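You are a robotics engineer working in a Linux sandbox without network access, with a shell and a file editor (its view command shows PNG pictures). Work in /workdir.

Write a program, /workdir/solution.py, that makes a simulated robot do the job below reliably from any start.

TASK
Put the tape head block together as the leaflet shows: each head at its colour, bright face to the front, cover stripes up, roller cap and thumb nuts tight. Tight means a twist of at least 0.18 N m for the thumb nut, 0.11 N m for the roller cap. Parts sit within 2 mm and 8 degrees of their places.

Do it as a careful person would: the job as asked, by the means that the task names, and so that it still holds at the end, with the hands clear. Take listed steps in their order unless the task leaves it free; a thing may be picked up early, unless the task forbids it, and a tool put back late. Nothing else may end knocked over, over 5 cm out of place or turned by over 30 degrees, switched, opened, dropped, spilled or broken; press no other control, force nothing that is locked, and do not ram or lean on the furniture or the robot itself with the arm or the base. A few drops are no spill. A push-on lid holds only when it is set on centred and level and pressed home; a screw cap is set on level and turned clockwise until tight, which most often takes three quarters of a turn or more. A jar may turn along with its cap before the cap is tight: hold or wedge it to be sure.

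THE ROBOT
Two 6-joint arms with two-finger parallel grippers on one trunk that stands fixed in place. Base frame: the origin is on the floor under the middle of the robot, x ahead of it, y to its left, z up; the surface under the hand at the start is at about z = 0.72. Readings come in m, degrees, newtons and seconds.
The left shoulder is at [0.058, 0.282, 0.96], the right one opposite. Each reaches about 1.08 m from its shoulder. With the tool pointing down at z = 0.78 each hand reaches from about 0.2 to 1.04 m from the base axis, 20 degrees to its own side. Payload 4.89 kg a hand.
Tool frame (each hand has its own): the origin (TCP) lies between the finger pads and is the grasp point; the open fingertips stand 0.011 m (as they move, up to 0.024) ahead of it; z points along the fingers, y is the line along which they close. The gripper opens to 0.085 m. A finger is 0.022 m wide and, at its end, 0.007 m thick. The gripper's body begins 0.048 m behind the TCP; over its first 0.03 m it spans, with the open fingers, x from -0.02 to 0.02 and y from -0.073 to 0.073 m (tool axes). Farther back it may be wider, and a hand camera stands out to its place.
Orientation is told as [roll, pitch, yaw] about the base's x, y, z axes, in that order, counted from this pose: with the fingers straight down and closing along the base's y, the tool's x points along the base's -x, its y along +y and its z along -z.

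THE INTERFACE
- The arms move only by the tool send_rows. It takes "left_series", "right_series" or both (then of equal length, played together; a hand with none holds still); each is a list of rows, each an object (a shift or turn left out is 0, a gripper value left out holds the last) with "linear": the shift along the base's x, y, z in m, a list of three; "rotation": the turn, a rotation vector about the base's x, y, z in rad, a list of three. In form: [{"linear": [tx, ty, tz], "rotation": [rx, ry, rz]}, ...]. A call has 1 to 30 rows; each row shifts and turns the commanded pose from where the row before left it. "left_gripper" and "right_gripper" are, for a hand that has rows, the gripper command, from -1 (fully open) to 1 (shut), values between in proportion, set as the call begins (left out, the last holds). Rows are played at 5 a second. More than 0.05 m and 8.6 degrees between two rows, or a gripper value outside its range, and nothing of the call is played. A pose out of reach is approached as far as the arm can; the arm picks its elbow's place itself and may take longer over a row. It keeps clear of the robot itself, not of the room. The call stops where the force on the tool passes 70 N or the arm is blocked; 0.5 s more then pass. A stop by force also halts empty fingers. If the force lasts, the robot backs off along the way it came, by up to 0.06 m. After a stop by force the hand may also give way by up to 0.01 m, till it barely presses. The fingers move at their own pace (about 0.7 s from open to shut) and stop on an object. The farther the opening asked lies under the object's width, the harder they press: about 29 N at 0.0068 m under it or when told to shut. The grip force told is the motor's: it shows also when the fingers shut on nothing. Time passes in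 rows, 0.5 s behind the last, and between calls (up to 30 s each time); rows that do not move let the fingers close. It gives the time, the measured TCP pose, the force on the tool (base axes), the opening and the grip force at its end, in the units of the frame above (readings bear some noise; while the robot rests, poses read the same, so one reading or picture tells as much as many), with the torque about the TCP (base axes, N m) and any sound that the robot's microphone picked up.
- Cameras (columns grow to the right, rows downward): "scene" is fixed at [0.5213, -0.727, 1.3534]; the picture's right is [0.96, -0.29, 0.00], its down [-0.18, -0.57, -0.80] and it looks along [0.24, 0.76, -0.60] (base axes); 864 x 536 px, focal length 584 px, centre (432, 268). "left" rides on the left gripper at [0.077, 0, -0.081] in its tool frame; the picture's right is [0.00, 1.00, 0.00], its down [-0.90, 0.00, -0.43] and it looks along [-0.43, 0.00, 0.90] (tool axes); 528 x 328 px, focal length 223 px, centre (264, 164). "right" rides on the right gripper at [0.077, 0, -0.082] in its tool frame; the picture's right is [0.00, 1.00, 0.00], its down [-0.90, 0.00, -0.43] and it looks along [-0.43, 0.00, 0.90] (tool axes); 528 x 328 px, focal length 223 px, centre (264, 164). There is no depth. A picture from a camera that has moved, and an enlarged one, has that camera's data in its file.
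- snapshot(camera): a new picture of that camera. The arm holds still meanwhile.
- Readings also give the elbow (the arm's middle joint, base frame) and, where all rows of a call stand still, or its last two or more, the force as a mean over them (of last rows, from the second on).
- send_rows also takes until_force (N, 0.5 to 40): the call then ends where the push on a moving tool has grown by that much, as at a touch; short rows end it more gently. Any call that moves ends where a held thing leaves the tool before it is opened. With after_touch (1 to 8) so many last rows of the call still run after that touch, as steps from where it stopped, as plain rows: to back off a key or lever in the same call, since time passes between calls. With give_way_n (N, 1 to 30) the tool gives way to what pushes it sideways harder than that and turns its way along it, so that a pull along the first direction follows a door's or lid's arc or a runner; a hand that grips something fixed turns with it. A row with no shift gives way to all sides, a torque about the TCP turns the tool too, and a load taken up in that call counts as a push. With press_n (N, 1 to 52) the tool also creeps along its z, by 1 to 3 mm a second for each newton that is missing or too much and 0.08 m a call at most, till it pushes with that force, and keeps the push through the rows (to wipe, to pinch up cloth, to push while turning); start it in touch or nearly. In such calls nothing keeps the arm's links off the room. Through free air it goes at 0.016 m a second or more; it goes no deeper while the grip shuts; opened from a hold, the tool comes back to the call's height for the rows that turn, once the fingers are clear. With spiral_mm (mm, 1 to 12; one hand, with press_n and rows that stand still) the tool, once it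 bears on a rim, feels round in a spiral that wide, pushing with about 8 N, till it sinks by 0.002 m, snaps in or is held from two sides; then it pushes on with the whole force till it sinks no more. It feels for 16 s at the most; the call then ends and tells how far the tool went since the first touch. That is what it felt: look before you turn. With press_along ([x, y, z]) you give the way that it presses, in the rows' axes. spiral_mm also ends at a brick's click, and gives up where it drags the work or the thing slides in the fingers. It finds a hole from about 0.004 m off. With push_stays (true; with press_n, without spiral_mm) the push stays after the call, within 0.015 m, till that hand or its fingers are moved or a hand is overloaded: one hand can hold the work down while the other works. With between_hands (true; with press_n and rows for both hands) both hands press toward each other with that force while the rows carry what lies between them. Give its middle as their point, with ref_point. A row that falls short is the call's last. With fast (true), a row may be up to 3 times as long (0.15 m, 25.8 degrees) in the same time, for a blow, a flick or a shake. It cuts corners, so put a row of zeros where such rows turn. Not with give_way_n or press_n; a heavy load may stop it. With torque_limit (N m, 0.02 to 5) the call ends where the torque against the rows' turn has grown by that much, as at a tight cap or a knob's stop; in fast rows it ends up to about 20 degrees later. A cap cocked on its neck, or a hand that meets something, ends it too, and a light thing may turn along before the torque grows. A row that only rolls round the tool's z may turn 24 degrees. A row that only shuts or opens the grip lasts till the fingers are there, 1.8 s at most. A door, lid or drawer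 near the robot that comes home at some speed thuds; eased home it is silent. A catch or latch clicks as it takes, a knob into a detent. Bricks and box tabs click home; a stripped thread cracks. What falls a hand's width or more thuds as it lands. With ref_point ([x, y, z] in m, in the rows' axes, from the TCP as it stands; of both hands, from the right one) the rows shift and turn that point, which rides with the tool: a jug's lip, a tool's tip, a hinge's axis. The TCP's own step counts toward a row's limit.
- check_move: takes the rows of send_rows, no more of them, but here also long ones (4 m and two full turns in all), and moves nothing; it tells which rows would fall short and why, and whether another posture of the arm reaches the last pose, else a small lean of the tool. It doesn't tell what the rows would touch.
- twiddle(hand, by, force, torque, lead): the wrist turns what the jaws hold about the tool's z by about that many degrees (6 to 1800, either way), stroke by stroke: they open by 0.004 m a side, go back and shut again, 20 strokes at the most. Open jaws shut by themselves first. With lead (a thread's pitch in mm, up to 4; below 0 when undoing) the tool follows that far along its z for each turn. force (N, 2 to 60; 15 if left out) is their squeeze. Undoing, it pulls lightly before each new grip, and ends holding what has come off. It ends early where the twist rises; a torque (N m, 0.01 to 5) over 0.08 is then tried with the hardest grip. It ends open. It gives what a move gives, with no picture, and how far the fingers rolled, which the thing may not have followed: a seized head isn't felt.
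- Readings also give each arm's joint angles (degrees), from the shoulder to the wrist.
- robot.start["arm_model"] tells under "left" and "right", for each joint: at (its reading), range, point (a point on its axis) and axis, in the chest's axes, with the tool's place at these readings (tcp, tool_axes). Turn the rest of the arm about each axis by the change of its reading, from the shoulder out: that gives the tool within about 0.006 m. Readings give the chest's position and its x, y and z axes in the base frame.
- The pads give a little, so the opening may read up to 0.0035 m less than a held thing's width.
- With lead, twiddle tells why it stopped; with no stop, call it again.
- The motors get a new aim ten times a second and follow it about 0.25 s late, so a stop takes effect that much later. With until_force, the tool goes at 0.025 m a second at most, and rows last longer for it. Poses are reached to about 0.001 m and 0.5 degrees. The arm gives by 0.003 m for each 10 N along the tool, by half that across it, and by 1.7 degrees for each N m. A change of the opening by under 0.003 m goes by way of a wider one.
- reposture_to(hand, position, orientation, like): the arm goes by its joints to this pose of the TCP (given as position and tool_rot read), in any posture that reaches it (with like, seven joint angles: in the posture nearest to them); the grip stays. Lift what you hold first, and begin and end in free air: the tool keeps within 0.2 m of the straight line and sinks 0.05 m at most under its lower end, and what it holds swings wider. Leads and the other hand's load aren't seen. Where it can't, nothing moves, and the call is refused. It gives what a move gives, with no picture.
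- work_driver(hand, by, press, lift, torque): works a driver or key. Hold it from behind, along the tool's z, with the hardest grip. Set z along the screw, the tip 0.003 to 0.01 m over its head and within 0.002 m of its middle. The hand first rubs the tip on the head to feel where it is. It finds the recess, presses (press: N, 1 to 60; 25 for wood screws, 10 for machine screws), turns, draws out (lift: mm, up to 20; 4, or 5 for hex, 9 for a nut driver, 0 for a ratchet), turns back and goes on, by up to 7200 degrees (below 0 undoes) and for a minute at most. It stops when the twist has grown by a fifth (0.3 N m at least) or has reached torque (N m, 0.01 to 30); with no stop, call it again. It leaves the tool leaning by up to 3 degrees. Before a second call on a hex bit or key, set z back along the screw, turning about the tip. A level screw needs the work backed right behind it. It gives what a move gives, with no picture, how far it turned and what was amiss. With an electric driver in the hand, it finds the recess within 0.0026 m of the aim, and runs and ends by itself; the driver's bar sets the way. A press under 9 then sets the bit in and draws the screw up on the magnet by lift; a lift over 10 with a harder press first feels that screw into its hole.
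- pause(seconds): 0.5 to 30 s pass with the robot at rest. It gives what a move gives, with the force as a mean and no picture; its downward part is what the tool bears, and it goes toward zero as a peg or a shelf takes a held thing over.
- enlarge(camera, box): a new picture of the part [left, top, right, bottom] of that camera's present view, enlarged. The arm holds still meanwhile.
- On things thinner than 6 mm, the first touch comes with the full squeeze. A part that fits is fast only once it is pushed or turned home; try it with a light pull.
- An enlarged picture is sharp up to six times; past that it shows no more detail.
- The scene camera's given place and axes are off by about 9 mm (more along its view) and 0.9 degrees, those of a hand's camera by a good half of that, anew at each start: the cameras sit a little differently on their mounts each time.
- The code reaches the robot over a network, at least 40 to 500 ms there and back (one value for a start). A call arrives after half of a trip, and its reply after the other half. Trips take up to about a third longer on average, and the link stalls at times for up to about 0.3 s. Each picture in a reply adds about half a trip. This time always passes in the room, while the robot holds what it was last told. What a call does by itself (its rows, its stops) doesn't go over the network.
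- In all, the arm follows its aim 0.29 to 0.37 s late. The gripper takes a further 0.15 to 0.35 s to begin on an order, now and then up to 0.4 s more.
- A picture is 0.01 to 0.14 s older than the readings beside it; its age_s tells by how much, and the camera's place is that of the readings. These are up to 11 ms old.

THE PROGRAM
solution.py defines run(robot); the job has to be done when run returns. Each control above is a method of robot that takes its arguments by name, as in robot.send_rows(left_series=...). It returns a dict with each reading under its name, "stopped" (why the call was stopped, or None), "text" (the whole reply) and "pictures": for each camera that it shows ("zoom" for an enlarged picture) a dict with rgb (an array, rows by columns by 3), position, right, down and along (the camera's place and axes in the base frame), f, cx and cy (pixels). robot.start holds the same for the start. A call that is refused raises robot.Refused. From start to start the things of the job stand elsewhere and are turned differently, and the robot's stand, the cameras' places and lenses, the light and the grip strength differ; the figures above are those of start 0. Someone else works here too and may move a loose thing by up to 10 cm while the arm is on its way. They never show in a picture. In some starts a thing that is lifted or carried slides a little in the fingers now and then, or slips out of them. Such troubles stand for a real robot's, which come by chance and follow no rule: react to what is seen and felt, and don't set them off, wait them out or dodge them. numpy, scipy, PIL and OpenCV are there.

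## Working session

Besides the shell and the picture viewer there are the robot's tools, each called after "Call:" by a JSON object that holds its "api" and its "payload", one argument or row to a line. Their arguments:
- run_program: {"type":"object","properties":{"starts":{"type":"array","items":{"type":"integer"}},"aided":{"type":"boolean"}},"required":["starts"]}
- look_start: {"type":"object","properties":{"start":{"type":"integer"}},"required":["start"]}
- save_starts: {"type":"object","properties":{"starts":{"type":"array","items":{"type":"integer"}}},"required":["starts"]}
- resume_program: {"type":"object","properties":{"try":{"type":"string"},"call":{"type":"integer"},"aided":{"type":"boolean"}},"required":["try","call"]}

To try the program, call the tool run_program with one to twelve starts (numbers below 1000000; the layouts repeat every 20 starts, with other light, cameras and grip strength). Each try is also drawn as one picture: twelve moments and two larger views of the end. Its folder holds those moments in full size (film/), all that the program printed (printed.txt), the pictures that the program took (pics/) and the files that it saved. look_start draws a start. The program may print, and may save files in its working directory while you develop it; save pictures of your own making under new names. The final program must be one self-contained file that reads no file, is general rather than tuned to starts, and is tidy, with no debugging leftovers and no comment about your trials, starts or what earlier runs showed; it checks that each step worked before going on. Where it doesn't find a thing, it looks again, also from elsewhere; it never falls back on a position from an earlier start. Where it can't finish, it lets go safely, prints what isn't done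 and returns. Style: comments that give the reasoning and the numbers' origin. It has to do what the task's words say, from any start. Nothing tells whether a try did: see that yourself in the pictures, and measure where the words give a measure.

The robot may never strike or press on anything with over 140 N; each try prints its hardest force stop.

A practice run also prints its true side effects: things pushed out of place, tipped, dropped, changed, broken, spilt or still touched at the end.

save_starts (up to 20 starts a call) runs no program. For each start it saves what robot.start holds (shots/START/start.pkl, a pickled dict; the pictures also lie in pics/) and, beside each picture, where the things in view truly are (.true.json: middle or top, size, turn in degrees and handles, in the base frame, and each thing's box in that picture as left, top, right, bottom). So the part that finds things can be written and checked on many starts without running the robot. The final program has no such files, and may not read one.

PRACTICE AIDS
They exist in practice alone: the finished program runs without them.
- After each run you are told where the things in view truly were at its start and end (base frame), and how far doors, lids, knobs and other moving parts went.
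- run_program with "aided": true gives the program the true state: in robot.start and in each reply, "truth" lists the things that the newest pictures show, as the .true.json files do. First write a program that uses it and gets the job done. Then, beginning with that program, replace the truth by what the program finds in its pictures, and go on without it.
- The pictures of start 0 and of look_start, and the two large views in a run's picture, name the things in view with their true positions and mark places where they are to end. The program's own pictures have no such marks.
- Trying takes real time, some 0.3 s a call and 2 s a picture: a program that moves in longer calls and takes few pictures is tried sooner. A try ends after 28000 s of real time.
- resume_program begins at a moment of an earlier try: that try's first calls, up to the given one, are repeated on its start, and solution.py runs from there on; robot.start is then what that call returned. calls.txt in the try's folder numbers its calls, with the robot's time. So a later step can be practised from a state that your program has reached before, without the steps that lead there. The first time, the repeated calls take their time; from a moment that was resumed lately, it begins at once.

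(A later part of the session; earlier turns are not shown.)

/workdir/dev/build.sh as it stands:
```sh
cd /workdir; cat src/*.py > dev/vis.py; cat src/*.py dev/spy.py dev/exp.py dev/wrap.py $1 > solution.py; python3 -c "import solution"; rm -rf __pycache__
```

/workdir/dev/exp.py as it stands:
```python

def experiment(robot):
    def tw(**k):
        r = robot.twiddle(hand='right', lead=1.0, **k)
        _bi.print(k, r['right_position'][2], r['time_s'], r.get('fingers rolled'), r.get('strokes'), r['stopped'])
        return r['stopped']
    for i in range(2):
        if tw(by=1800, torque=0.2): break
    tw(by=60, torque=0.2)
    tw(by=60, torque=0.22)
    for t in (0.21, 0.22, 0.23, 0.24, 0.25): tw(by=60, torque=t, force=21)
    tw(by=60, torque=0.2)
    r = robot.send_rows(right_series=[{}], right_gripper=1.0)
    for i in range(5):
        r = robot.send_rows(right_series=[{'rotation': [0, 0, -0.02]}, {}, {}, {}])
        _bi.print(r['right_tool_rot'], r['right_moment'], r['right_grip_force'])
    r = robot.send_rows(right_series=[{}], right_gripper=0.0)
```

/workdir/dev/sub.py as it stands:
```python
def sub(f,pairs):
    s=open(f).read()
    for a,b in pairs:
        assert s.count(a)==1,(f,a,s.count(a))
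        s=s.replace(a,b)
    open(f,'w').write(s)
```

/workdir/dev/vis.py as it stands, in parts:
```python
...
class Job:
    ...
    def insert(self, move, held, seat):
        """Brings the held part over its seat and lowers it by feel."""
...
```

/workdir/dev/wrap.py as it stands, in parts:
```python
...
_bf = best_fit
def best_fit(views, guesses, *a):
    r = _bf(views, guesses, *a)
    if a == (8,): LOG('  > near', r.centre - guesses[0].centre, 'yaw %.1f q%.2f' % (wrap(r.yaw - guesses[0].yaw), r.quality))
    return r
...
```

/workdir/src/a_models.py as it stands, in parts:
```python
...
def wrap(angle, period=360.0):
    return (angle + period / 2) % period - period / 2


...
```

```bash
cd /workdir && sed -n 78,100p src/b_vision.py; cat src/c_hand.py src/d_plan.py
```

```text
        raw = sample(self.rgb, self.project(points)[None])[0]
        return np.where(raw.min(1, keepdims=True) > 210, raw, raw / self.lens.white)

    def grain(self, around, half, cell):
        """Which way the edges run in a square of 2 * half + 1 cells, as seen from above.

        Directions are told as doubled angles, so it does not matter which side of an edge is
        the brighter; their length goes from 0 (no edge) to 1 (a clear one).
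        """
        x, y = np.meshgrid(*[cell / 3 * np.arange(-3 * half, 3 * half + 1)] * 2)
        pixels = self.project(around + np.dstack([x, y, 0 * x]))
        fine = sample(self.rgb, pixels)
        # Taking off a blurred copy leaves the sharp edges, without highlights and shadows.
        gx, gy = slopes_of(fine - cv2.GaussianBlur(fine, (0, 0), 3))
        xx, yy, xy = (gx * gx).sum(2), (gy * gy).sum(2), (gx * gy).sum(2)
        weight = self.shows(pixels) / (xx + yy + 2.5 ** 2)      # weaker slopes are noise
        grain = np.dstack([(xx - yy) * weight, 2 * xy * weight])
        grain = cv2.GaussianBlur(grain, (0, 0), 2)[::3, ::3]
        return grain / (np.linalg.norm(grain, axis=2, keepdims=True) + 0.2)


def slopes_of(image):
    return [cv2.Sobel(image, -1, i, 1 - i, scale=1 / 8) for i in (1, 0)]


# ------------------------------------------------------------------------------------------
# Hands. A tool pose is (x, y, z, yaw, lean, roll). The lean is a turn about the line along
# which the fingers close, so an upright part can be gripped at any lean.
# ------------------------------------------------------------------------------------------

CAMERA = np.array([76.8, 0.0, -81.5])       # in the tool frame, as the task gives it
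CAMERA_AXES = np.array([[0, 1, 0], [-0.903, 0, -0.43], [-0.43, 0, 0.903]]).T
PICTURE = np.array([528, 328])
TRANSIT = DECK + 102    # the longest part hangs 40 under the TCP and clears the studs by 14
LOOKOUT = TABLE + 310   # the fingertips pass over the leaflet, which stands 266 high


class Setback(Exception):
    """A step did not go as it should; the text says what was seen or felt."""


def tool_pose(place, yaw, lean=0.0):
    return np.r_[place[:3], yaw, lean, 0.0]


def axes_of(pose):
    return turned(z=pose[3]) @ turned(y=pose[4]) @ turned(x=pose[5]) * [-1, 1, -1]


def at_height(pose, z):
    return np.r_[pose[:2], z, pose[3:]]


def raised(pose, by):
    return at_height(pose, pose[2] + by)


def carried(pose, before, after):
    """Where a tool pose ends if it goes along with a thing."""
    turn = after.turn @ before.turn.T
    angles = Rotation.from_matrix(turn @ axes_of(pose) * [-1, 1, -1]).as_euler("ZYX", degrees=True)
    return np.r_[after.centre + turn @ (pose[:3] - before.centre), angles]


def fingertips(opening):
    """How far the tips stand ahead of the TCP: 24 shut and 11 open, on an arc between."""
    return 24 - 13 * (opening / 85) ** 2.5


class Hand:
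    """One arm with its gripper and camera."""

    def __init__(self, robot, side):
        self.robot, self.side = robot, side
        self.sign = 1 if side == "left" else -1
        self.shoulder = np.array([60.0, 420.0 * self.sign, 960.0])  # on the first joint's axis
        self.load = None                # the grip in which it holds a part
        self.read(robot.start)
        self.aim = self.pose.copy()     # rows count from the commanded pose, which is not told
        picture = robot.start["pictures"][side]
        self.focal = picture["f"]
        offset = 1000 * np.asarray(picture["position"]) - self.pose[:3] - self.axes @ CAMERA
        self.lens = Lens(offset * [1, 1, 0])

    def read(self, reply):
        self.pose = self.unwound(np.r_[1000 * np.array(reply[self.side + "_position"]),
                                       reply[self.side + "_tool_rot"][::-1]])
        self.axes = axes_of(self.pose)
        self.opening = 1000 * reply[self.side + "_opening"]
        self.grip_force = reply[self.side + "_grip_force"]

    def arm(self, pose):
        """The arm's heading, its stretch and the turn of its last joint at a tool pose.

        The link lengths are those of the robot's arm model: the wrist's axes cross 242 behind
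        the TCP, 134.5 beside the plane of the arm and 100 from the forearm's end.
        """
        x, _, z = axes_of(pose).T
        wrist = pose[:3] - 242 * z - self.shoulder
        heading = np.arctan2(wrist[1], wrist[0]) + self.sign * np.arcsin(
            134.5 / max(np.hypot(*wrist[:2]), 134.5))
        link = np.cross(z, [-np.sin(heading), np.cos(heading), 0])
        link /= np.linalg.norm(link)
        end = wrist - 100 * link
        stretch = np.hypot(end[:2] @ [np.cos(heading), np.sin(heading)], end[2])
        turn = np.arctan2(z @ np.cross(link, x), -link @ x)
        return np.degrees(heading), stretch, np.degrees(turn)

    def unwound(self, pose):
        """The same pose with its yaw counted the way that the last joint has to turn."""
        heading, _, turn = self.arm(pose)
        return np.r_[pose[:3], heading + turn + wrap(pose[3] - heading - turn), pose[4:]]

    def strain(self, pose, margin=8):
        """How awkward a pose is: about 0 to 30, or infinite if the arm should not go there.

        The arm is straight at 817 mm and its last joint ends at 175 degrees. A tool that leans
        far out of the arm's plane lines up two wrist joints, and the arm may then change its
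        posture. Least strain means: fingers down, camera towards the robot, on the own side.
        """
        heading, stretch, turn = self.arm(pose)
        askew = abs(pose[4] * np.sin(np.radians(pose[3] - heading)))
        across = -self.sign * pose[1]
        if stretch > 817 - margin or abs(turn) > 175 - margin or askew > 35 or across > 330:
            return np.inf
        return (turn / 50) ** 2 + (abs(pose[4]) + askew) / 3 + max(across, 0) / 50

    def drawn_in(self, pose, by):
        inward = (self.shoulder - pose[:3])[:2]
        return np.r_[pose[:2] + by * inward / np.linalg.norm(inward), pose[2:]]

    def rows(self, goals):
        rows = []
        for goal in goals:
            change = self.unwound(goal) - self.aim
            # A row may be 50 mm and 8.6 degrees long.
            count = int(max(np.linalg.norm(change[:3]) / 45, np.linalg.norm(change[3:]) / 8)) + 1
            for _ in range(count):
                before, self.aim = self.aim, self.aim + change / count
                turn = Rotation.from_matrix(axes_of(self.aim) @ axes_of(before).T)
                rows.append({"linear": (change[:3] / count / 1000).tolist(),
                             "rotation": turn.as_rotvec().tolist()})
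        return rows

    def send(self, goals, rest=0, opening=None, **options):
        """Plays rows through the goals; returns why the robot stopped early, if it did."""
        rows = self.rows(goals) + [{"linear": [0, 0, 0]}] * rest
        if opening is not None:
            options[self.side + "_gripper"] = float(1 - opening / 42.5)
        stopped = None
        while rows and not stopped:
            reply = self.robot.send_rows(**{self.side + "_series": rows[:30]}, **options)
            del rows[:30]
            self.read(reply)
            stopped = reply["stopped"] or ("out of reach" in reply["text"] and "out of reach")
        if stopped or "press_n" in options:
            self.aim = self.pose.copy()
        if self.load and (self.opening < 6 or "left the tool" in str(stopped)):
            self.load = None
            raise Setback("the part has slipped out of the fingers")
        return stopped

    def move(self, *goals, opening=None):
        stopped = self.send(goals, 2, opening)
        if stopped:
            raise Setback(f"the {self.side} arm stopped: {stopped}")

    def feel(self, z, force):
        """Goes slowly to a height; tells whether something stopped the hand on the way."""
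        return bool(self.send([raised(self.aim, z - self.pose[2])], until_force=force))

    def press(self, force, **options):
        self.send([], 5, press_n=force, press_along=[0, 0, -1], **options)

    def set_fingers(self, opening):
        self.send([], 1, opening)

    def twiddle(self, **options):
        """Turns what the fingers hold along a thread of 1 mm pitch; returns why that ended."""
        reply = self.robot.twiddle(hand=self.side, lead=1.0, **options)
        self.read(reply)
        self.aim = self.pose.copy()
        return reply["stopped"] or ""

    def travel(self, goal, opening=None):
        """Goes up, across above everything on the table, and down to the goal."""
        start, end = (at_height(p, max(p[2], TRANSIT)) for p in (self.aim, self.unwound(goal)))
        # A leaning tool that turns needs more reach on the way than at either end.
        direct = np.isfinite([self.strain(pose, 2) for pose in np.linspace(start, end, 12)]).all()
        detour = [] if direct else [self.drawn_in(pose, 150) for pose in (start, end)]
        self.move(start, *detour, end, goal, opening=opening)

    def settle(self, goal, tolerance, size):
        """Works off the millimetre or two of play in the joints, for a part of this size."""
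        for _ in range(3):
            miss = self.unwound(goal) - self.pose
            if max(np.hypot(*miss[:2]), size / 2 * np.radians(np.abs(miss[3:5]).max())) < tolerance:
                return
            self.move(self.aim + miss)

    def park(self):
        """Clear of the work, of the other arm and of its camera's view."""
        self.travel(tool_pose([480, 520 * self.sign, 1000], 0))

    def look(self, point, zoom):
        """An enlarged picture around a point."""
        seen = ((point[:3] - self.pose[:3]) @ self.axes - CAMERA) @ CAMERA_AXES
        half = PICTURE / 2 / zoom
        middle = np.clip(PICTURE / 2 + self.focal * seen[:2] / seen[2], half, PICTURE - half)
        box = np.rint(np.r_[middle - half, middle + half]).tolist()
        view = View(self.robot.enlarge(camera=self.side, box=box)["pictures"]["zoom"], self.lens)
        # The arm creeps on a little after a move, and the camera's place is the later reading.
        self.pose[:2] = (view.given_place - self.axes @ CAMERA)[:2]
        return view

    def go_above(self, point, height, ahead=0.0, aside=0.0, yaw=0.0, lean=0.0):
        """Brings the camera over a point, or slantwise as near as the arm gets."""
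        pose = at_height(tool_pose(point[:3] + turned(z=yaw) @ [ahead, aside, 0], yaw, lean), height)
        while self.arm(pose)[1] > 795:
            pose = self.drawn_in(pose, 10)
            pose[4] -= 1.5 * np.cos(np.radians(yaw))    # keeps the point in the picture
        self.travel(pose)

    def look_from(self, point, zoom, *station):
        self.go_above(point, *station)
        return self.look(point, zoom)


# ------------------------------------------------------------------------------------------
# Planning: which hand takes a part, how, and where to
# ------------------------------------------------------------------------------------------

PAD = 11.0          # half a finger's width
SLACK = 10.0        # the fingers open this much wider than the part
YAWS = range(-180, 180, 15)
LEANS = (0, -13, -26, 15)       # a leaning tool reaches farther, or past a neighbour
# A quarter turn of the lean stands a part up. The range is lopsided, since beyond -35 degrees
# the camera would come down to the table.
TIP_LEANS = (55, -35)
CRASH = 1000.0      # the cost of a pose in which the gripper would touch something


@dataclass(frozen=True, eq=False)
class Grip:
    hand: Hand
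    part: Thing
    pose: np.ndarray
    width: float
    cost: float


@dataclass(frozen=True, eq=False)
class Move:
    grip: Grip
    goal: Thing
    cost: float

    @property
    def pose(self):
        return carried(self.grip.pose, self.grip.part, self.goal)


def cheapest(moves):
    return min((move for move in moves if move), key=lambda move: move.cost, default=None)


def gripper_boxes(width):
    """The gripper around a part, as the low and high corners of boxes in the tool's x, |y|, z."""
    tip, pad, opened = fingertips(width), width / 2, (width + SLACK) / 2
    return np.array([((-PAD, pad, tip - 18), (PAD, opened + 8, tip)),       # pads
                     ((-13, pad, tip - 37), (13, opened + 15, tip - 18)),   # fingers
                     ((-20, pad, -78), (20, opened + 40, tip - 39)),        # knuckles
                     ((-45, -45, -290), (45, 45, -75)),                     # body and wrist
                     ((30, -28, -115), (110, 28, -50))])                    # camera


def ways_to_hold(part):
    """Tool yaws and widths for a level part, each with a cost for not using its proper sides."""
    size = part.kind.shape.size
    if part.looks_round:
        return [(yaw, size[0], 0) for yaw in YAWS]
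    return [(bearing(axis) + quarter, size[k], 15 * (k > 0)) for k, axis in enumerate(part.turn.T)
            for quarter in (-90, 90) if abs(axis[2]) < 0.5 and size[k] + SLACK < 85]


def piece_at(part, place):
    """The points of a part that matter for a grip there; only the cover has others."""
    distances = apart(part.points, place)
    return part.points[distances < distances.min() + 25]


def grip_pose(part, place, angles, width, bare, ups=(UP,)):
    """The tool pose that leaves so much of the part bare below the pads, for each way up."""
    lean, piece = np.radians(angles[1]), piece_at(part, place) - place
    corner = PAD * (np.cos(lean) + abs(np.sin(lean)))
    pose = np.r_[place + sum(up * ((piece @ up).min() + bare + corner) for up in ups), angles]
    pose[:3] -= (fingertips(width) - PAD) * axes_of(pose)[:, 2]
    return pose


def between_pads(part, pose, width):
    """How wide a part is between the pads, and how far both tips reach past its widest place."""
    axes = axes_of(pose)
    tips = pose[:3] + fingertips(width) * axes[:, 2]
    _, y, z = ((piece_at(part, tips) - tips) @ axes).T
    return np.ptp(y), -max(z[side > side.max() - 1].min() for side in (y, -y))


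class Planner:
    """Plans the moves of one part among the plate and other things, given as arrays of points."""

    def __init__(self, hands, plate, others, room):
        self.hands, self.plate, self.room = hands, plate, room
        self.tops = np.vstack([plate.placed(FIXTURES)[0]] + others)
        # The hand comes from above, so all that is below a thing is in the way too. The points
        # begin 2 lower, because heights need less margin than places.
        points = np.vstack([self.tops - UP * drop for drop in range(2, 80, 7)])
        self.obstacles = points[points[:, 2] > TABLE]

    def cost(self, hand, pose, width):
        strain = max(hand.strain(pose), hand.strain(at_height(pose, TRANSIT)))
        strain += 2 * self.hands.index(hand)        # the first one is at work already
        near = self.obstacles[apart(self.obstacles, pose) < 160]
        if strain == np.inf or not len(near):
            return strain
        points = (near - pose[:3]) @ axes_of(pose)
        points[:, 1] = np.abs(points[:, 1])
        gap = min(np.maximum(low - points, points - high).max(1).min()
                  for low, high in gripper_boxes(width))
        return strain + 20 * max(3 - gap, 0) + CRASH * (gap < 0.5)

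    def grips(self, part, leans, heights, shifts=(0,)):
        """The grips at these leans, heights of the fingertips and shifts along the pads."""
        level, grips = part.levelled(), []
        for (yaw, width, extra), shift in product(ways_to_hold(level), shifts):
            along, across, _ = (part.turn @ level.turn.T @ turned(z=yaw)).T
            flank = 0 if level.looks_round else ((part.points - part.centre) @ along).max()
            if abs(shift) > max(flank, PAD) - 3:
                continue
            # A part that lies askew has a side propped up. Rolled by 11 degrees, the fingers
            # get hold of the cover both on even ground and astride a board's edge.
            slope = np.degrees(np.arcsin(across[2]))
            for lean, bare in product(leans, heights):
                pose = grip_pose(part, part.centre + shift * along,
                                 (yaw, lean, np.clip(slope, -11, 11)), width, bare)
                cost = extra + bare - min(heights) + (abs(slope) + abs(shift)) / 2
                grips += [Grip(hand, level, pose, width, cost + self.cost(hand, pose, width))
                          for hand in self.hands]
        return [grip for grip in grips if grip.cost < np.inf]

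    def carry(self, grips, goals):
        """The cheapest move with one of the grips to one of the goals."""
        best = None
        for grip in sorted(grips, key=lambda grip: grip.cost):
            for goal in goals if not best or grip.cost < best.cost else ():
                cost = self.cost(grip.hand, carried(grip.pose, grip.part, goal), grip.width)
                best = cheapest([best, cost < CRASH and Move(grip, goal, grip.cost + cost)])
        return best

    def to_seat(self, part, seat):
        """The move into the seat, if the part is upright and one hand reaches both places."""
        if part.tilt > 5:
            return None
        part, goal, shape = part.levelled(), seat.filled(self.plate), part.kind.shape
        # Screwing needs the tool along the thread.
        grips = self.grips(part, [0] if seat.thread else LEANS, [shape.bare])
        grips = [grip for grip in grips if grip.cost < CRASH]
        if not shape.period:    # a round part: only the best yaw of each hand and lean matters
            goal = replace(goal, turn=part.turn)
            grips.sort(key=lambda grip: -grip.cost)
            grips = {(grip.hand, grip.pose[4]): grip for grip in grips}.values()
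        yaws = np.arange(0, 360, shape.period) if shape.period else YAWS
        return self.carry(grips, [goal.nudged([0, 0, 0, 0, 0, yaw]) for yaw in yaws])

    def tip(self, part):
        """A quarter turn towards upright, if the part lies on a bare piece of the table."""
        if part.kind is COVER or self.room(part.centre[:2]) < 25 or part.foot > TABLE + 3:
            return None
        part, moves = part.levelled(), []
        for (yaw, width, _), (first, last) in product(ways_to_hold(part), (TIP_LEANS, TIP_LEANS[::-1])):
            turn = (last - first) * turned(z=yaw)[:, 1]
            goal = part.nudged(np.r_[0, 0, 0, turn]).standing_at(at_height(part.centre, TABLE))
            if goal.tilt < part.tilt - 45:
                ups = UP, turned(*turn)[2]
                pose = grip_pose(part, part.centre, (yaw, first, 0), width, 1.5, ups)
                grips = [Grip(hand, part, pose, width, self.cost(hand, pose, width))
                         for hand in self.hands]
                moves.append(self.carry([grip for grip in grips if grip.cost < CRASH], [goal]))
        return cheapest(moves)

    def aside(self, part, seat, grip=None):
        """The move to a bare spot from which the part can be tipped or taken to its seat.

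        A part that is hemmed in gets the least bad grip; the hand then feels its way down.
        """
        level = part.levelled()
        # Fingertips that stay 7 high clear a head frame, and at 12 a board or its pegs.
        heights = {min(bare, level.centre[2] - level.foot - 3) for bare in (1, 7, 12)}
        # Held more than 50 off its middle, the cover's 1.2 N could turn it between the pads.
        shifts = (0, -7, 7, -12, 12, -25, 25, -50, 50)
        grips = [grip] if grip else self.grips(part, LEANS, heights, shifts)
        spots = np.array(list(product(range(460, 800, 30), range(-330, 331, 30), [TABLE])))
        # The roomier and the nearer to the middle of the table's front, the better.
        merit = np.minimum(self.room(spots[:, :2]), 70) - apart(spots, np.array([560, 0])) / 8
        for spot in spots[np.argsort(-merit)[:60]]:
            goals = [level.nudged([0, 0, 0, 0, 0, yaw]).standing_at(spot) for yaw in YAWS]
            goals = [goal for goal in goals if self.is_free(goal)]
            moves = []
            for group in [goals] if level.looks_round else [[goal] for goal in goals]:
                onward = group and (self.to_seat(group[0], seat) or self.tip(group[0]))
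                move = onward and self.carry(grips, group)
                moves.append(move and replace(move, cost=move.cost + onward.cost))
            if any(moves):
                return cheapest(moves)
        return None

    def is_free(self, goal):
        outline = goal.points[::8]
        return (self.room(outline[:, :2]).min() > 15
                and apart(outline[:, None], self.tops[::4]).min() > 30)
```

```bash
cd /workdir && cat src/e_job.py; cat dev/spy.py dev/brief.sh dev/ctx.sh dev/pick.py dev/sub.py
```

```text
# ------------------------------------------------------------------------------------------
# The job
# ------------------------------------------------------------------------------------------

ATTEMPTS = 14       # moves and setbacks for one seat; an upside-down part alone takes five
TILE = np.array([95, 150, 0])       # the piece of table in one enlarged picture, less overlap


class Stuck(Exception):
    """There is no way to go on."""


class Job:
    """What is known about the table, and the steps that change it."""

    def __init__(self, robot):
        self.hand, self.idle = Hand(robot, "right"), Hand(robot, "left")
        self.plate = self.room = None
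        self.loose = []             # parts that were seen and are not in the hand
        self.doubtful = []          # poor fits, for when a search finds nothing better
        self.vain = []              # fits in whose place the hand found no part
        self.felt = []              # where the fingertips were in grips that came to nothing
        self.done = []              # seats
        self.tight = None           # the seat whose part was last screwed tight

    def change_hands(self):
        self.hand.park()
        self.hand, self.idle = self.idle, self.hand

    def things(self):
        return self.loose + [seat.filled(self.plate) for seat in self.done]

    def missing(self, kinds):
        needed = Counter(seat.kind for seat in SEATS if seat.kind in kinds and seat not in self.done)
        return list(needed - Counter(part.kind for part in self.loose))

    def planner(self, part):
        others = [thing.points[::2] for thing in self.things() if thing is not part]
        return Planner((self.hand, self.idle), self.plate, others + self.felt, self.room)

    # Looking

    def overlook_plate(self):
        """The plate's rough pose, from high up."""
        for x, y in ((730, 0), (650, 150), (820, -150), (820, 150), (650, -150)):
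            plate = find_plate(self.hand.look_from(np.array([x, y, DECK]), 1.6, LOOKOUT, -30))
            if plate.quality > 0.6:
                return plate
        raise Stuck("the head plate is nowhere to be seen")

    def calibrate_camera(self):
        """Two heights, two leans and two turns of the hand separate the mount's six errors."""
        hand = self.hand
        for shift in (0, 25, -25):      # from elsewhere, glare falls on other places
            rough = self.overlook_plate()
            point = rough.centre + rough.turn @ [shift, 40, 0]
            views = [hand.look(point, 1.6)] + [hand.look_from(point, 1.6, *station) for station in (
                (905, 35, 0, 0, 10), (850, -30, 0, 0, -17), (850, 0, 80, 85),
                (850, 0, 110 * hand.sign), (850, 0, -80, -85))]
            self.plate = calibrate(views, rough)
            if self.plate.quality > 0.86:       # a single view that is mistaken costs more
                return
        raise Stuck(f"the {hand.side} camera's views of the plate do not agree")

    def measure_plate(self):
        """The plate stands loose and creeps under the work, so it is measured for each part."""
        # From beside the labels, so that a held part does not hide them.
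        aside = 110 if self.hand.load and self.hand.load.part.kind is COVER else 30
        for side in (self.hand.sign, -self.hand.sign):
            point = self.plate.centre + self.plate.turn @ [0, 62, 0]
            view = self.hand.look_from(point, 1.7, TRANSIT + 30, 40, aside * side)
            for thing in self.things():     # the cover may hide the labels' inner edges
                view.ignore(thing)
            plate = fit_plate(view, self.plate, 3)
            showing = view.shows(view.project(plate.placed(LABELS)[0])).mean()
            if plate.quality > 0.72 * max(showing, 0.5):    # the long edges alone give 0.7
                self.plate = plate
                return
            self.plate = self.overlook_plate()
        raise Setback("the plate's labels do not show clearly")

    def inspect(self, kind, around, span, least, fallen=True, ahead=30):
        """Measures a part from two sides, and notes it if the fit has at least that quality."""
        # Edges that run from one station to the other tell no height; the cover has few others.
        stations = [(ahead, -100), (ahead, 100)] + [(ahead - 150, 0)] * (kind is COVER)
        views = [self.hand.look_from(around, 1.8 if kind is COVER else 5.5, LOOKOUT, *station)
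                 for station in stations]
        for view, thing in product(views, self.things()):
            if thing.kind.shape is kind.shape:
                view.ignore(thing)
        part = identify(views, kind, around, span, fallen)
        if not part or not self.missing([part.kind]):
            return
        for support in (TABLE, BOARD, RAILS):
            if abs(part.foot - support) < 3.5:
                part = part.standing_at(at_height(part.centre, support))
        # An empty head frame looks like a head that has sunk into the deck.
        on_deck = kind is not COVER and on_plate(self.plate, part.centre, -5)
        height = part.foot - (DECK if on_deck else TABLE)
        tried = any(np.linalg.norm(part.centre - other.centre) < 4 for other in self.vain)
        if height > -5 and part.quality >= least and not tried:
            self.loose.append(part)
        elif -5 < height < 25:
            self.doubtful.append(part)

    def scan(self, tiles, kinds, known, fallen):
        """Rough sightings of these kinds on some tiles of the table, the likeliest first."""
        middle = tiles.mean(0)
        if middle[1] * self.hand.sign < -50:
            self.change_hands()
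        self.hand.go_above(middle, LOOKOUT, -20)
        self.hand.set_fingers(85)       # out of the picture's middle
        small = list({kind.shape: kind for kind in kinds if kind is not COVER}.values())
        pictures = [(tile, 3.7, small) for tile in tiles if small]
        pictures += [(middle, 1.2, [COVER])] * (COVER in kinds)
        sightings, least = [], 0.42 if fallen else 0.52     # a fallen part may lie askew
        for point, zoom, sought in pictures:
            view = self.hand.look(point, zoom)
            for thing in known:
                view.ignore(thing)
            for _ in range(6):
                fits = [detect([view], kind, point, 320 / zoom, 15, fallen) for kind in sought]
                fits = [fit for fit in fits if fit.quality > least]
                if not fits:
                    break
                best = max(fits, key=lambda fit: evidence([view], fit))
                if soundness([view], best) > least:
                    sightings.append((replace(best, quality=soundness([view], best)), view))
                view.ignore(best)
                sought = [fit.kind for fit in fits]
        return sorted(sightings, key=lambda sighting: -sighting[0].quality)

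    def hunt(self, kinds, around, fallen=True):
        """Searches the table, outwards from a place, until none of these kinds is missing.

        The table is covered twice by blocks of 3 x 3 tiles. The second set is shifted by half
        a tile, and also looks on top of the head frames and the things that are known.
        """
        blocks, count = [], len(self.loose)
        for second, i, j in product((0, 1), range(-2, 3), range(-2, 3)):
            steps = np.array(list(product((-1, 0, 1), (-1, 0, 1), [0]))) + [3 * i, 3 * j, 0]
            tiles = at_height(around[:3], TABLE + 20) + TILE * (steps + second / 2)
            tiles = tiles[(np.abs(tiles[:, 0] - 750) < 320) & (np.abs(tiles[:, 1]) < 600)]  # in reach
            if len(tiles):
                blocks.append((apart(tiles, around).min() + 330 * second, second, tiles))
        for _, second, tiles in sorted(blocks, key=lambda block: block[0]):
            sought = self.missing(kinds)
            if not sought:
                break
            shapes = {kind.shape for kind in (sought if second else set(KINDS) - {COVER})}
            known = [thing for thing in self.things() if thing.kind.shape in shapes]
            known += [frame.filled(self.plate) for frame in FRAMES if not second]
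            for sighting, view in self.scan(tiles, sought, known, fallen)[:4 + 4 * len(sought)]:
                pixel = view.project(sighting.centre)
                fresh = all(apart(view.on_level(pixel, part.centre[2]), part.centre) > 14
                            for part in self.loose[count:])
                if fresh and sighting.kind.shape in [kind.shape for kind in self.missing(kinds)]:
                    level = DECK if on_plate(self.plate, view.on_level(pixel, DECK + 8)) else TABLE
                    self.inspect(sighting.kind, view.on_level(pixel, level + 26), 24, CLEAR, fallen)
        for kind in self.missing(kinds):
            fits = [part for part in self.doubtful if part.kind is kind]
            self.loose += sorted(fits, key=lambda part: part.quality)[-1:]
        self.doubtful = []

    # Handling

    def grasp(self, part, grip):
        """Grips a loose part. Returns it as the picture shows it, in the tool's frame."""
        if grip.hand is self.idle:
            self.change_hands()
        hand, size = self.hand, max(part.kind.shape.size)
        hand.travel(raised(grip.pose, 45), grip.width + SLACK)
        self.loose.remove(part)     # after any setback from here on, it is looked for anew
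        seen = best_fit([hand.look(part.centre, 1 if part.kind is COVER else 3)], [part], 8)
        if seen.quality < 0.45:
            self.vain.append(part)
            raise Setback("the part is no longer where it was")
        pose = carried(grip.pose, part, seen)
        hand.settle(raised(pose, 45), 0.8, size)
        touched = hand.feel(pose[2], 5)
        tips = list(product((-5, 0, 5), np.array([-1, 1]) * (grip.width + SLACK + 8) / 2,
                            [fingertips(grip.width)]))
        tips = hand.pose[:3] + np.array(tips) @ hand.axes.T
        self.felt.append(tips + 3 * UP)     # should this grip fail, the next will be another
        extent, bite = between_pads(seen, hand.pose, grip.width)
        if touched:
            # A grip should bite by 7 mm, or half the cover; from the third on, 3.5 will do.
            enough = min(7 if len(self.felt) < 3 else 3.5, min(part.kind.shape.size) / 2)
            if hand.pose[2] > pose[2] + 1.5 and bite < enough:
                raise Setback("the fingers met something on the way down")
            hand.move(raised(hand.aim, 0.7))    # the tips advance as they close
        hand.set_fingers(0)
        closed = hand.opening
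        if not grip.width - 5 < closed < max(grip.width, extent) + 3:   # the pads give by 3.5
            hand.set_fingers(grip.width + SLACK)
            self.vain += [part] * (closed < 3)
            raise Setback(f"the fingers closed to {closed:.0f} mm instead of {grip.width:.0f}")
        hand.load = grip
        centred = (seen.centre - hand.pose[:3]) @ hand.axes * [1, 0, 1]
        return self.in_fingers(replace(seen, centre=centred, turn=axes_of(pose).T @ seen.turn))

    def in_fingers(self, held):
        """Measures a held part anew; both poses are in the tool's frame."""
        hand = self.hand
        view = hand.look(hand.pose[:3] + hand.axes @ held.centre, 1 if held.kind is COVER else 3)
        seen = refine([view], replace(held, centre=hand.pose[:3] + hand.axes @ held.centre,
                                      turn=hand.axes @ held.turn))
        return replace(held, centre=(seen.centre - hand.pose[:3]) @ hand.axes, quality=seen.quality)

    def let_go(self):
        width, self.hand.load = self.hand.load.width, None
        self.hand.set_fingers(width + SLACK)

    def set_down(self, move):
        """Lowers the held part onto the table by feel, as it may hang askew or lower."""
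        self.hand.travel(raised(move.pose, 50))
        if not self.hand.feel(move.pose[2] - 12, 3):
            raise Setback("the table is not felt under the part")
        self.let_go()
        self.inspect(move.goal.kind, move.goal.centre, 16, DOUBTFUL)

    def insert(self, move, held, seat):
        """Brings the held part over its seat and lowers it by feel."""
        hand, before = self.hand, self.plate
        self.measure_plate()
        pose, goal = carried(move.pose, before, self.plate), seat.filled(self.plate)
        hand.travel(at_height(pose, TRANSIT))
        now = self.in_fingers(held)
        # Two pictures of a firm hold agree to 0.8 mm. One camera cannot tell a slide downwards
        # from one forwards, so a part that has slid is set down and gripped anew.
        if np.linalg.norm(now.centre - held.centre) > 1.4 or now.quality < 0.6 * held.quality:
            raise Setback("the part has shifted in the fingers")
        pose[:3] = goal.centre + UP * seat.thread - axes_of(pose) @ now.centre
        above = raised(pose, seat.entry + 5 - seat.foot - seat.thread)
        hand.move(above)
        hand.settle(above, 0.45, max(seat.kind.shape.size))
        hand.feel(pose[2] - 3, 4)
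        # The plate slides at 15 N. Heights are felt to 0.4 mm, and a part on a rim is 2 higher.
        if hand.pose[2] > pose[2] + 1.2:
            hand.press(10, spiral_mm=3)
        else:
            hand.press(6 if seat.thread else 10)
        if hand.pose[2] > pose[2] + 3:
            raise Setback(f"the part stays {hand.pose[2] - pose[2]:.0f} mm above its seat")

    def screw(self, seat):
        """Turns the part down until it takes well over the twist that the task asks for."""
        hand, least, ample = self.hand, 1.05 * seat.kind.twist, 1.4 * seat.kind.twist
        # On a rim of 26 mm the pads slip at 0.01 N m for each newton of the grip.
        firm = float(np.clip(0.0093 * hand.grip_force, least, ample))
        hand.load = self.tight = None
        for torque in [firm] * 4 + [least] * 2:     # a call gets through two and a half turns
            if "torque asked for" in hand.twiddle(by=1800, torque=torque):
                self.tight = seat
                break
        if self.tight and torque < ample:           # a weak grip adds all that it has
            hand.twiddle(by=15, torque=ample, force=60)

    # The order of work

    def step(self, seat):
        """Does the next move towards filling a seat; tells whether it is filled."""
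        grip = self.hand.load
        if grip:
            self.set_down(self.detour(grip.part, seat, grip))
        part = self.part_for(seat)
        there = apart(part.centre, seat.filled(self.plate).centre) < 8
        if there:
            self.measure_plate()
            if seat.holds(self.plate, part) and (not seat.thread or self.tight is seat):
                self.loose.remove(part)
                return True
        direct = self.planner(part).to_seat(part, seat)
        move = direct or self.planner(part).tip(part) or self.detour(part, seat)
        held = self.grasp(part, move.grip)
        # 10 N is far more than a part weighs, and too little to lift the plate.
        fast = self.hand.feel(self.hand.pose[2] + 12, 10)
        if fast and not (there and direct and seat.thread):     # else it is on its thread already
            self.let_go()
            raise Setback("the part does not come up")
        self.felt = []
        if not direct:
            self.set_down(move)
            return False
        if not fast:
            self.insert(move, held, seat)
        if seat.thread:
            self.screw(seat)
        else:
            self.let_go()
        self.inspect(seat.kind, seat.filled(self.plate).centre, 6, DOUBTFUL, fallen=False)
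        return False

    def part_for(self, seat):
        """The nearest part for a seat. A lost one is looked for in the seat, then all around."""
        place, lost_at = seat.filled(self.plate).centre, self.hand.pose
        if self.missing([seat.kind]):
            self.inspect(seat.kind, place, 20, CLEAR, ahead=90)
            self.hunt([seat.kind], lost_at)
        parts = [part for part in self.loose if part.kind is seat.kind]
        if not parts:
            raise Stuck(f"a {seat.kind.name} is nowhere to be seen")
        return min(parts, key=lambda part: apart(part.centre, place))

    def detour(self, part, seat, grip=None):
        move = self.planner(part).aside(part, seat, grip)
        if not move:
            raise Stuck(f"no way was found to bring the {part.kind.name} to its seat")
        return move

    def fill(self, seat):
        for _ in range(ATTEMPTS):
            try:
                if self.step(seat):
                    self.done.append(seat)
                    print(f"{seat.kind.name}: in place" + " and tight" * bool(seat.thread))
                    return
            except Setback as setback:
                print(f"{seat.kind.name}: {setback}")
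        raise Stuck(f"the {seat.kind.name} does not go into its seat")

    def assemble(self):
        for _ in range(2):
            self.change_hands()
            self.calibrate_camera()
        self.room = bare_table(self.hand.look_from(np.array([560, 0, TABLE]), 1, LOOKOUT), self.plate)
        # The fixings are laid out to the right, the heads and rollers to the left.
        for seats, y in ((SEATS[6:], -290), (SEATS[:6], 340)):
            self.hunt([seat.kind for seat in seats], np.array([770, y, TABLE]), fallen=False)
        for seat in SEATS:
            self.fill(seat)

    def finish(self):
        """Sets down whatever is still held, on a bare spot if it can, and takes the hand away."""
        grip = self.hand.load
        if grip:
            move = self.planner(grip.part).aside(grip.part, SEATS[len(self.done)], grip)
            if move:
                self.hand.travel(raised(move.pose, 50))
            self.hand.feel(TABLE, 3)
            self.let_go()
        self.hand.park()


def run(robot):
    job = Job(robot)
    for phase in (job.assemble, job.finish):
        try:
            phase()
        except (Stuck, Setback, robot.Refused) as reason:
            print(f"Stopped: {reason}.")
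    undone = [seat.kind.name for seat in SEATS if seat not in job.done]
    print("Not done: " + ", ".join(undone) if undone else "The tape head block is complete.")


# ---- development only -------------------------------------------------------------------
import time as _time, pickle as _pickle, builtins as _bi, traceback as _tb
np.set_printoptions(suppress=True, precision=2, linewidth=200)
def LOG(*a):
    with open('trace.txt', 'a') as f: _bi.print(*a, file=f)
class Spy:
    def __init__(s, r):
        s._r = r; s.start = r.start; s.Refused = r.Refused; s.n = 0; s.pics = []; s.truth = r.start.get('truth'); s.cpu = _time.process_time()
    def __getattr__(s, name):
        f = getattr(s._r, name)
        def g(**k):
            cpu = _time.process_time() - s.cpu
            s.n += 1
            h = k.get('hand') or k.get('camera') or ('left' if 'left_series' in k else 'right')
            kk = {a: (round(b, 3) if isinstance(b, float) else b) for a, b in k.items() if not a.endswith('series') and a not in ('hand', 'camera')}
            try: r = f(**k)
            except Exception as e:
                LOG('#%d' % s.n, name, h, kk, 'REFUSED', e); raise
            if r.get('truth') is not None: s.truth = r['truth']
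            c = ' cpu %.1f' % cpu if cpu > 0.5 else ''
            if name in ('snapshot', 'enlarge'):
                p = dict(list(r['pictures'].values())[0]); p['hand'] = h; p['call'] = s.n; p['truth'] = r.get('truth')
                p['png'] = cv2.imencode('.png', np.ascontiguousarray(np.asarray(p.pop('rgb'))[:, :, ::-1]))[1].tobytes()
                s.pics.append(p); LOG('#%d' % s.n, 'PIC', len(s.pics) - 1, h, kk.get('box', ''), c)
            elif name == 'check_move':
                LOG('#%d' % s.n, name, h, r['text'])
            else:
                x = [l for l in r['text'].split('\n') if l and not l.startswith(('left_', 'right_', 'time_s', 'chest', 'taken', 'left joints', 'right joints')) and 'of its own' not in l]
                rows = k.get(h + '_series')
                d = '' if rows is None else '%dr %s' % (len(rows), np.round(1000 * np.sum([q.get('linear', [0, 0, 0]) for q in rows], 0), 1))
                LOG('#%d' % s.n, '' if name == 'send_rows' else name, h[0].upper(), d, kk or '', '->', np.round(1000 * np.array(r[h + '_position']), 1), r[h + '_tool_rot'][::-1], 'F', r.get(h + '_mean force', r[h + '_ft_force']), 'M', r[h + '_moment'], 'w %.1f/%.0f' % (1000 * r[h + '_opening'], r[h + '_grip_force']), 't', r['time_s'], c, ('STOP ' + str(r['stopped'])) if r['stopped'] else '', x or '',
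                    {a: b for a, b in r.items() if not a.startswith(('left_', 'right_', 'time_s', 'chest', 'text', 'stopped', 'pictures', 'truth'))} or '')
            s.cpu = _time.process_time()
            return r
        return g
    def save(s, extra=None): _pickle.dump((s.pics, extra), open('pics.pkl', 'wb'))
#!/bin/bash
# brief.sh RUN pattern lines [nth]: key events from the nth match on
python3 - "$@" <<'P'
import sys,re
run,pat,n=sys.argv[1:4]; nth=int(sys.argv[4]) if len(sys.argv)>4 else 1; n=int(n); pic=0; last=''
for l in open(f'/workdir/runs/{run}/trace.txt'):
    m=re.search(r'PIC (\d+)',l)
    if m: pic=m[1]
    m=re.match(r'(#\d+) +(\w) .*?-> (\[.*?\] \[.*?\]).* (w \S+)',l)
    if m: last=re.sub(' +',' ',' '.join(m.groups()))
    if re.search(pat,l): nth-=1
    if nth<=0 and n>0 and re.search(r'=====|> near|> in_fingers|> feel [345]|identify.*-> [a-z]',l):
        l=re.sub(r'identify .* -> ','id ',re.sub(' +',' ',l.strip())); n-=1
        print(l,last if 'feel' in l else '' if '====' in l else 'p%s'%pic)
P
#!/bin/bash
# ctx.sh RUN pattern before after [nth]
python3 /workdir/dev/tr.py /workdir/runs/$1/trace.txt > /tmp/ctx.txt
n=$(grep -n "$2" /tmp/ctx.txt | sed -n "${5:-1}p" | cut -d: -f1); sed -n "$((n-$3)),$((n+$4))p" /tmp/ctx.txt | sed -E 's/ M \[[^]]*\]//; s/  +/ /g' | cut -c1-${W:-300}; echo ------
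import sys; sys.path.insert(0,'/workdir/dev')
from ld8 import *
ims=[]; cols=int(sys.argv[1])
for a in sys.argv[2:]:
    if '_' in a: run=a; continue
    ims.append(cv2.resize(draw(view(run,int(a)),txt=run[9:]+' '+a),(420,261),interpolation=cv2.INTER_AREA))
ims+=[ims[0]*0]*(-len(ims)%cols)
cv2.imwrite('/tmp/a.png',np.vstack([np.hstack(ims[i:i+cols]) for i in range(0,len(ims),cols)]))
def sub(f,pairs):
    s=open(f).read()
    for a,b in pairs:
        assert s.count(a)==1,(f,a,s.count(a))
        s=s.replace(a,b)
    open(f,'w').write(s)
```

```bash
cd /workdir && python3 - <<'E'
import sys; sys.path.insert(0,'dev')
from sub import sub
sub('dev/wrap.py',[("def best_fit(views, guesses, *a):\n    r = _bf(views, guesses, *a)","def best_fit(views, guesses, *a, **k):\n    r = _bf(views, guesses, *a, **k)")])
E
sh dev/build.sh dev/fault2.py
```

```text
(no output)
```

Call:
{"api": "run_program", "payload": {
  "starts": [504],
  "aided": true
}}

```text
start 504: the program ran to its end; ended at 1123 s after 507 calls; force stops 0; side effects: none; picture: runs/016_start504/film.png
truly, at the start (base frame, m): head plate middle [0.769, 0.084, 0.758], turned 140.0 degrees; erase head middle [0.866, 0.339, 0.743], turned -89.0 degrees; record head middle [0.864, 0.479, 0.743], turned -89.0 degrees; playback head middle [0.865, 0.409, 0.743], turned -89.0 degrees; guide roller middle [0.799, 0.465, 0.741], turned -123.0 degrees; spacer pillar middle [0.945, -0.196, 0.736], turned -133.0 degrees; guide roller middle [0.79, 0.413, 0.741], turned -89.0 degrees; spacer pillar middle [0.724, -0.316, 0.736], turned 65.0 degrees; pinch roller middle [0.791, 0.34, 0.739], turned -89.0 degrees; head cover middle [0.894, -0.21, 0.744], turned -90.0 degrees; thumb nut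 middle [0.786, -0.184, 0.737], turned -47.0 degrees; thumb nut middle [0.78, -0.24, 0.737], turned -90.0 degrees; roller cap middle [0.833, -0.28, 0.737], turned -90.0 degrees; head parts board middle [0.825, 0.409, 0.725], turned -89.0 degrees; head parts board middle [0.838, -0.21, 0.731], turned -90.0 degrees; yellow jack plug middle [0.958, 0.439, 0.727], turned 180.0 degrees
truly, at the end (base frame, m): head plate middle [0.769, 0.084, 0.758], turned 140.0 degrees; erase head middle [0.793, 0.041, 0.761], turned 140.0 degrees; record head middle [0.757, 0.071, 0.761], turned 140.0 degrees; playback head middle [0.722, 0.099, 0.761], turned 140.0 degrees; guide roller middle [0.684, 0.183, 0.762], turned -167.0 degrees; spacer pillar middle [0.825, 0.014, 0.764], turned -124.0 degrees; guide roller middle [0.881, 0.019, 0.762], turned -117.0 degrees; spacer pillar middle [0.69, 0.127, 0.764], turned 95.0 degrees; pinch roller middle [0.752, 0.154, 0.76], turned -59.0 degrees; head cover middle [0.757, 0.071, 0.782], turned -40.0 degrees; thumb nut middle [0.785, -0.186, 0.737], turned -90.0 degrees; thumb nut middle [0.78, -0.24, 0.737], turned -90.0 degrees; roller cap middle [0.833, -0.28, 0.737], turned -90.0 degrees
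Not done: roller cap, thumb nut, thumb nut
```

```bash
cd /workdir; grep '=====' runs/016_start504/trace.txt
```

```text
===== erase head: INJECTED drop
===== erase head: in place
===== record head: in place
===== playback head: in place
===== guide roller: in place
===== guide roller: in place
===== pinch roller: in place
===== spacer pillar: in place
===== spacer pillar: in place
===== head cover: INJECTED drop
===== head cover: INJECTED drop
===== head cover: INJECTED drop
===== head cover: INJECTED drop
===== head cover: INJECTED drop
===== head cover: in place
===== Not done: roller cap, thumb nut, thumb nut
```

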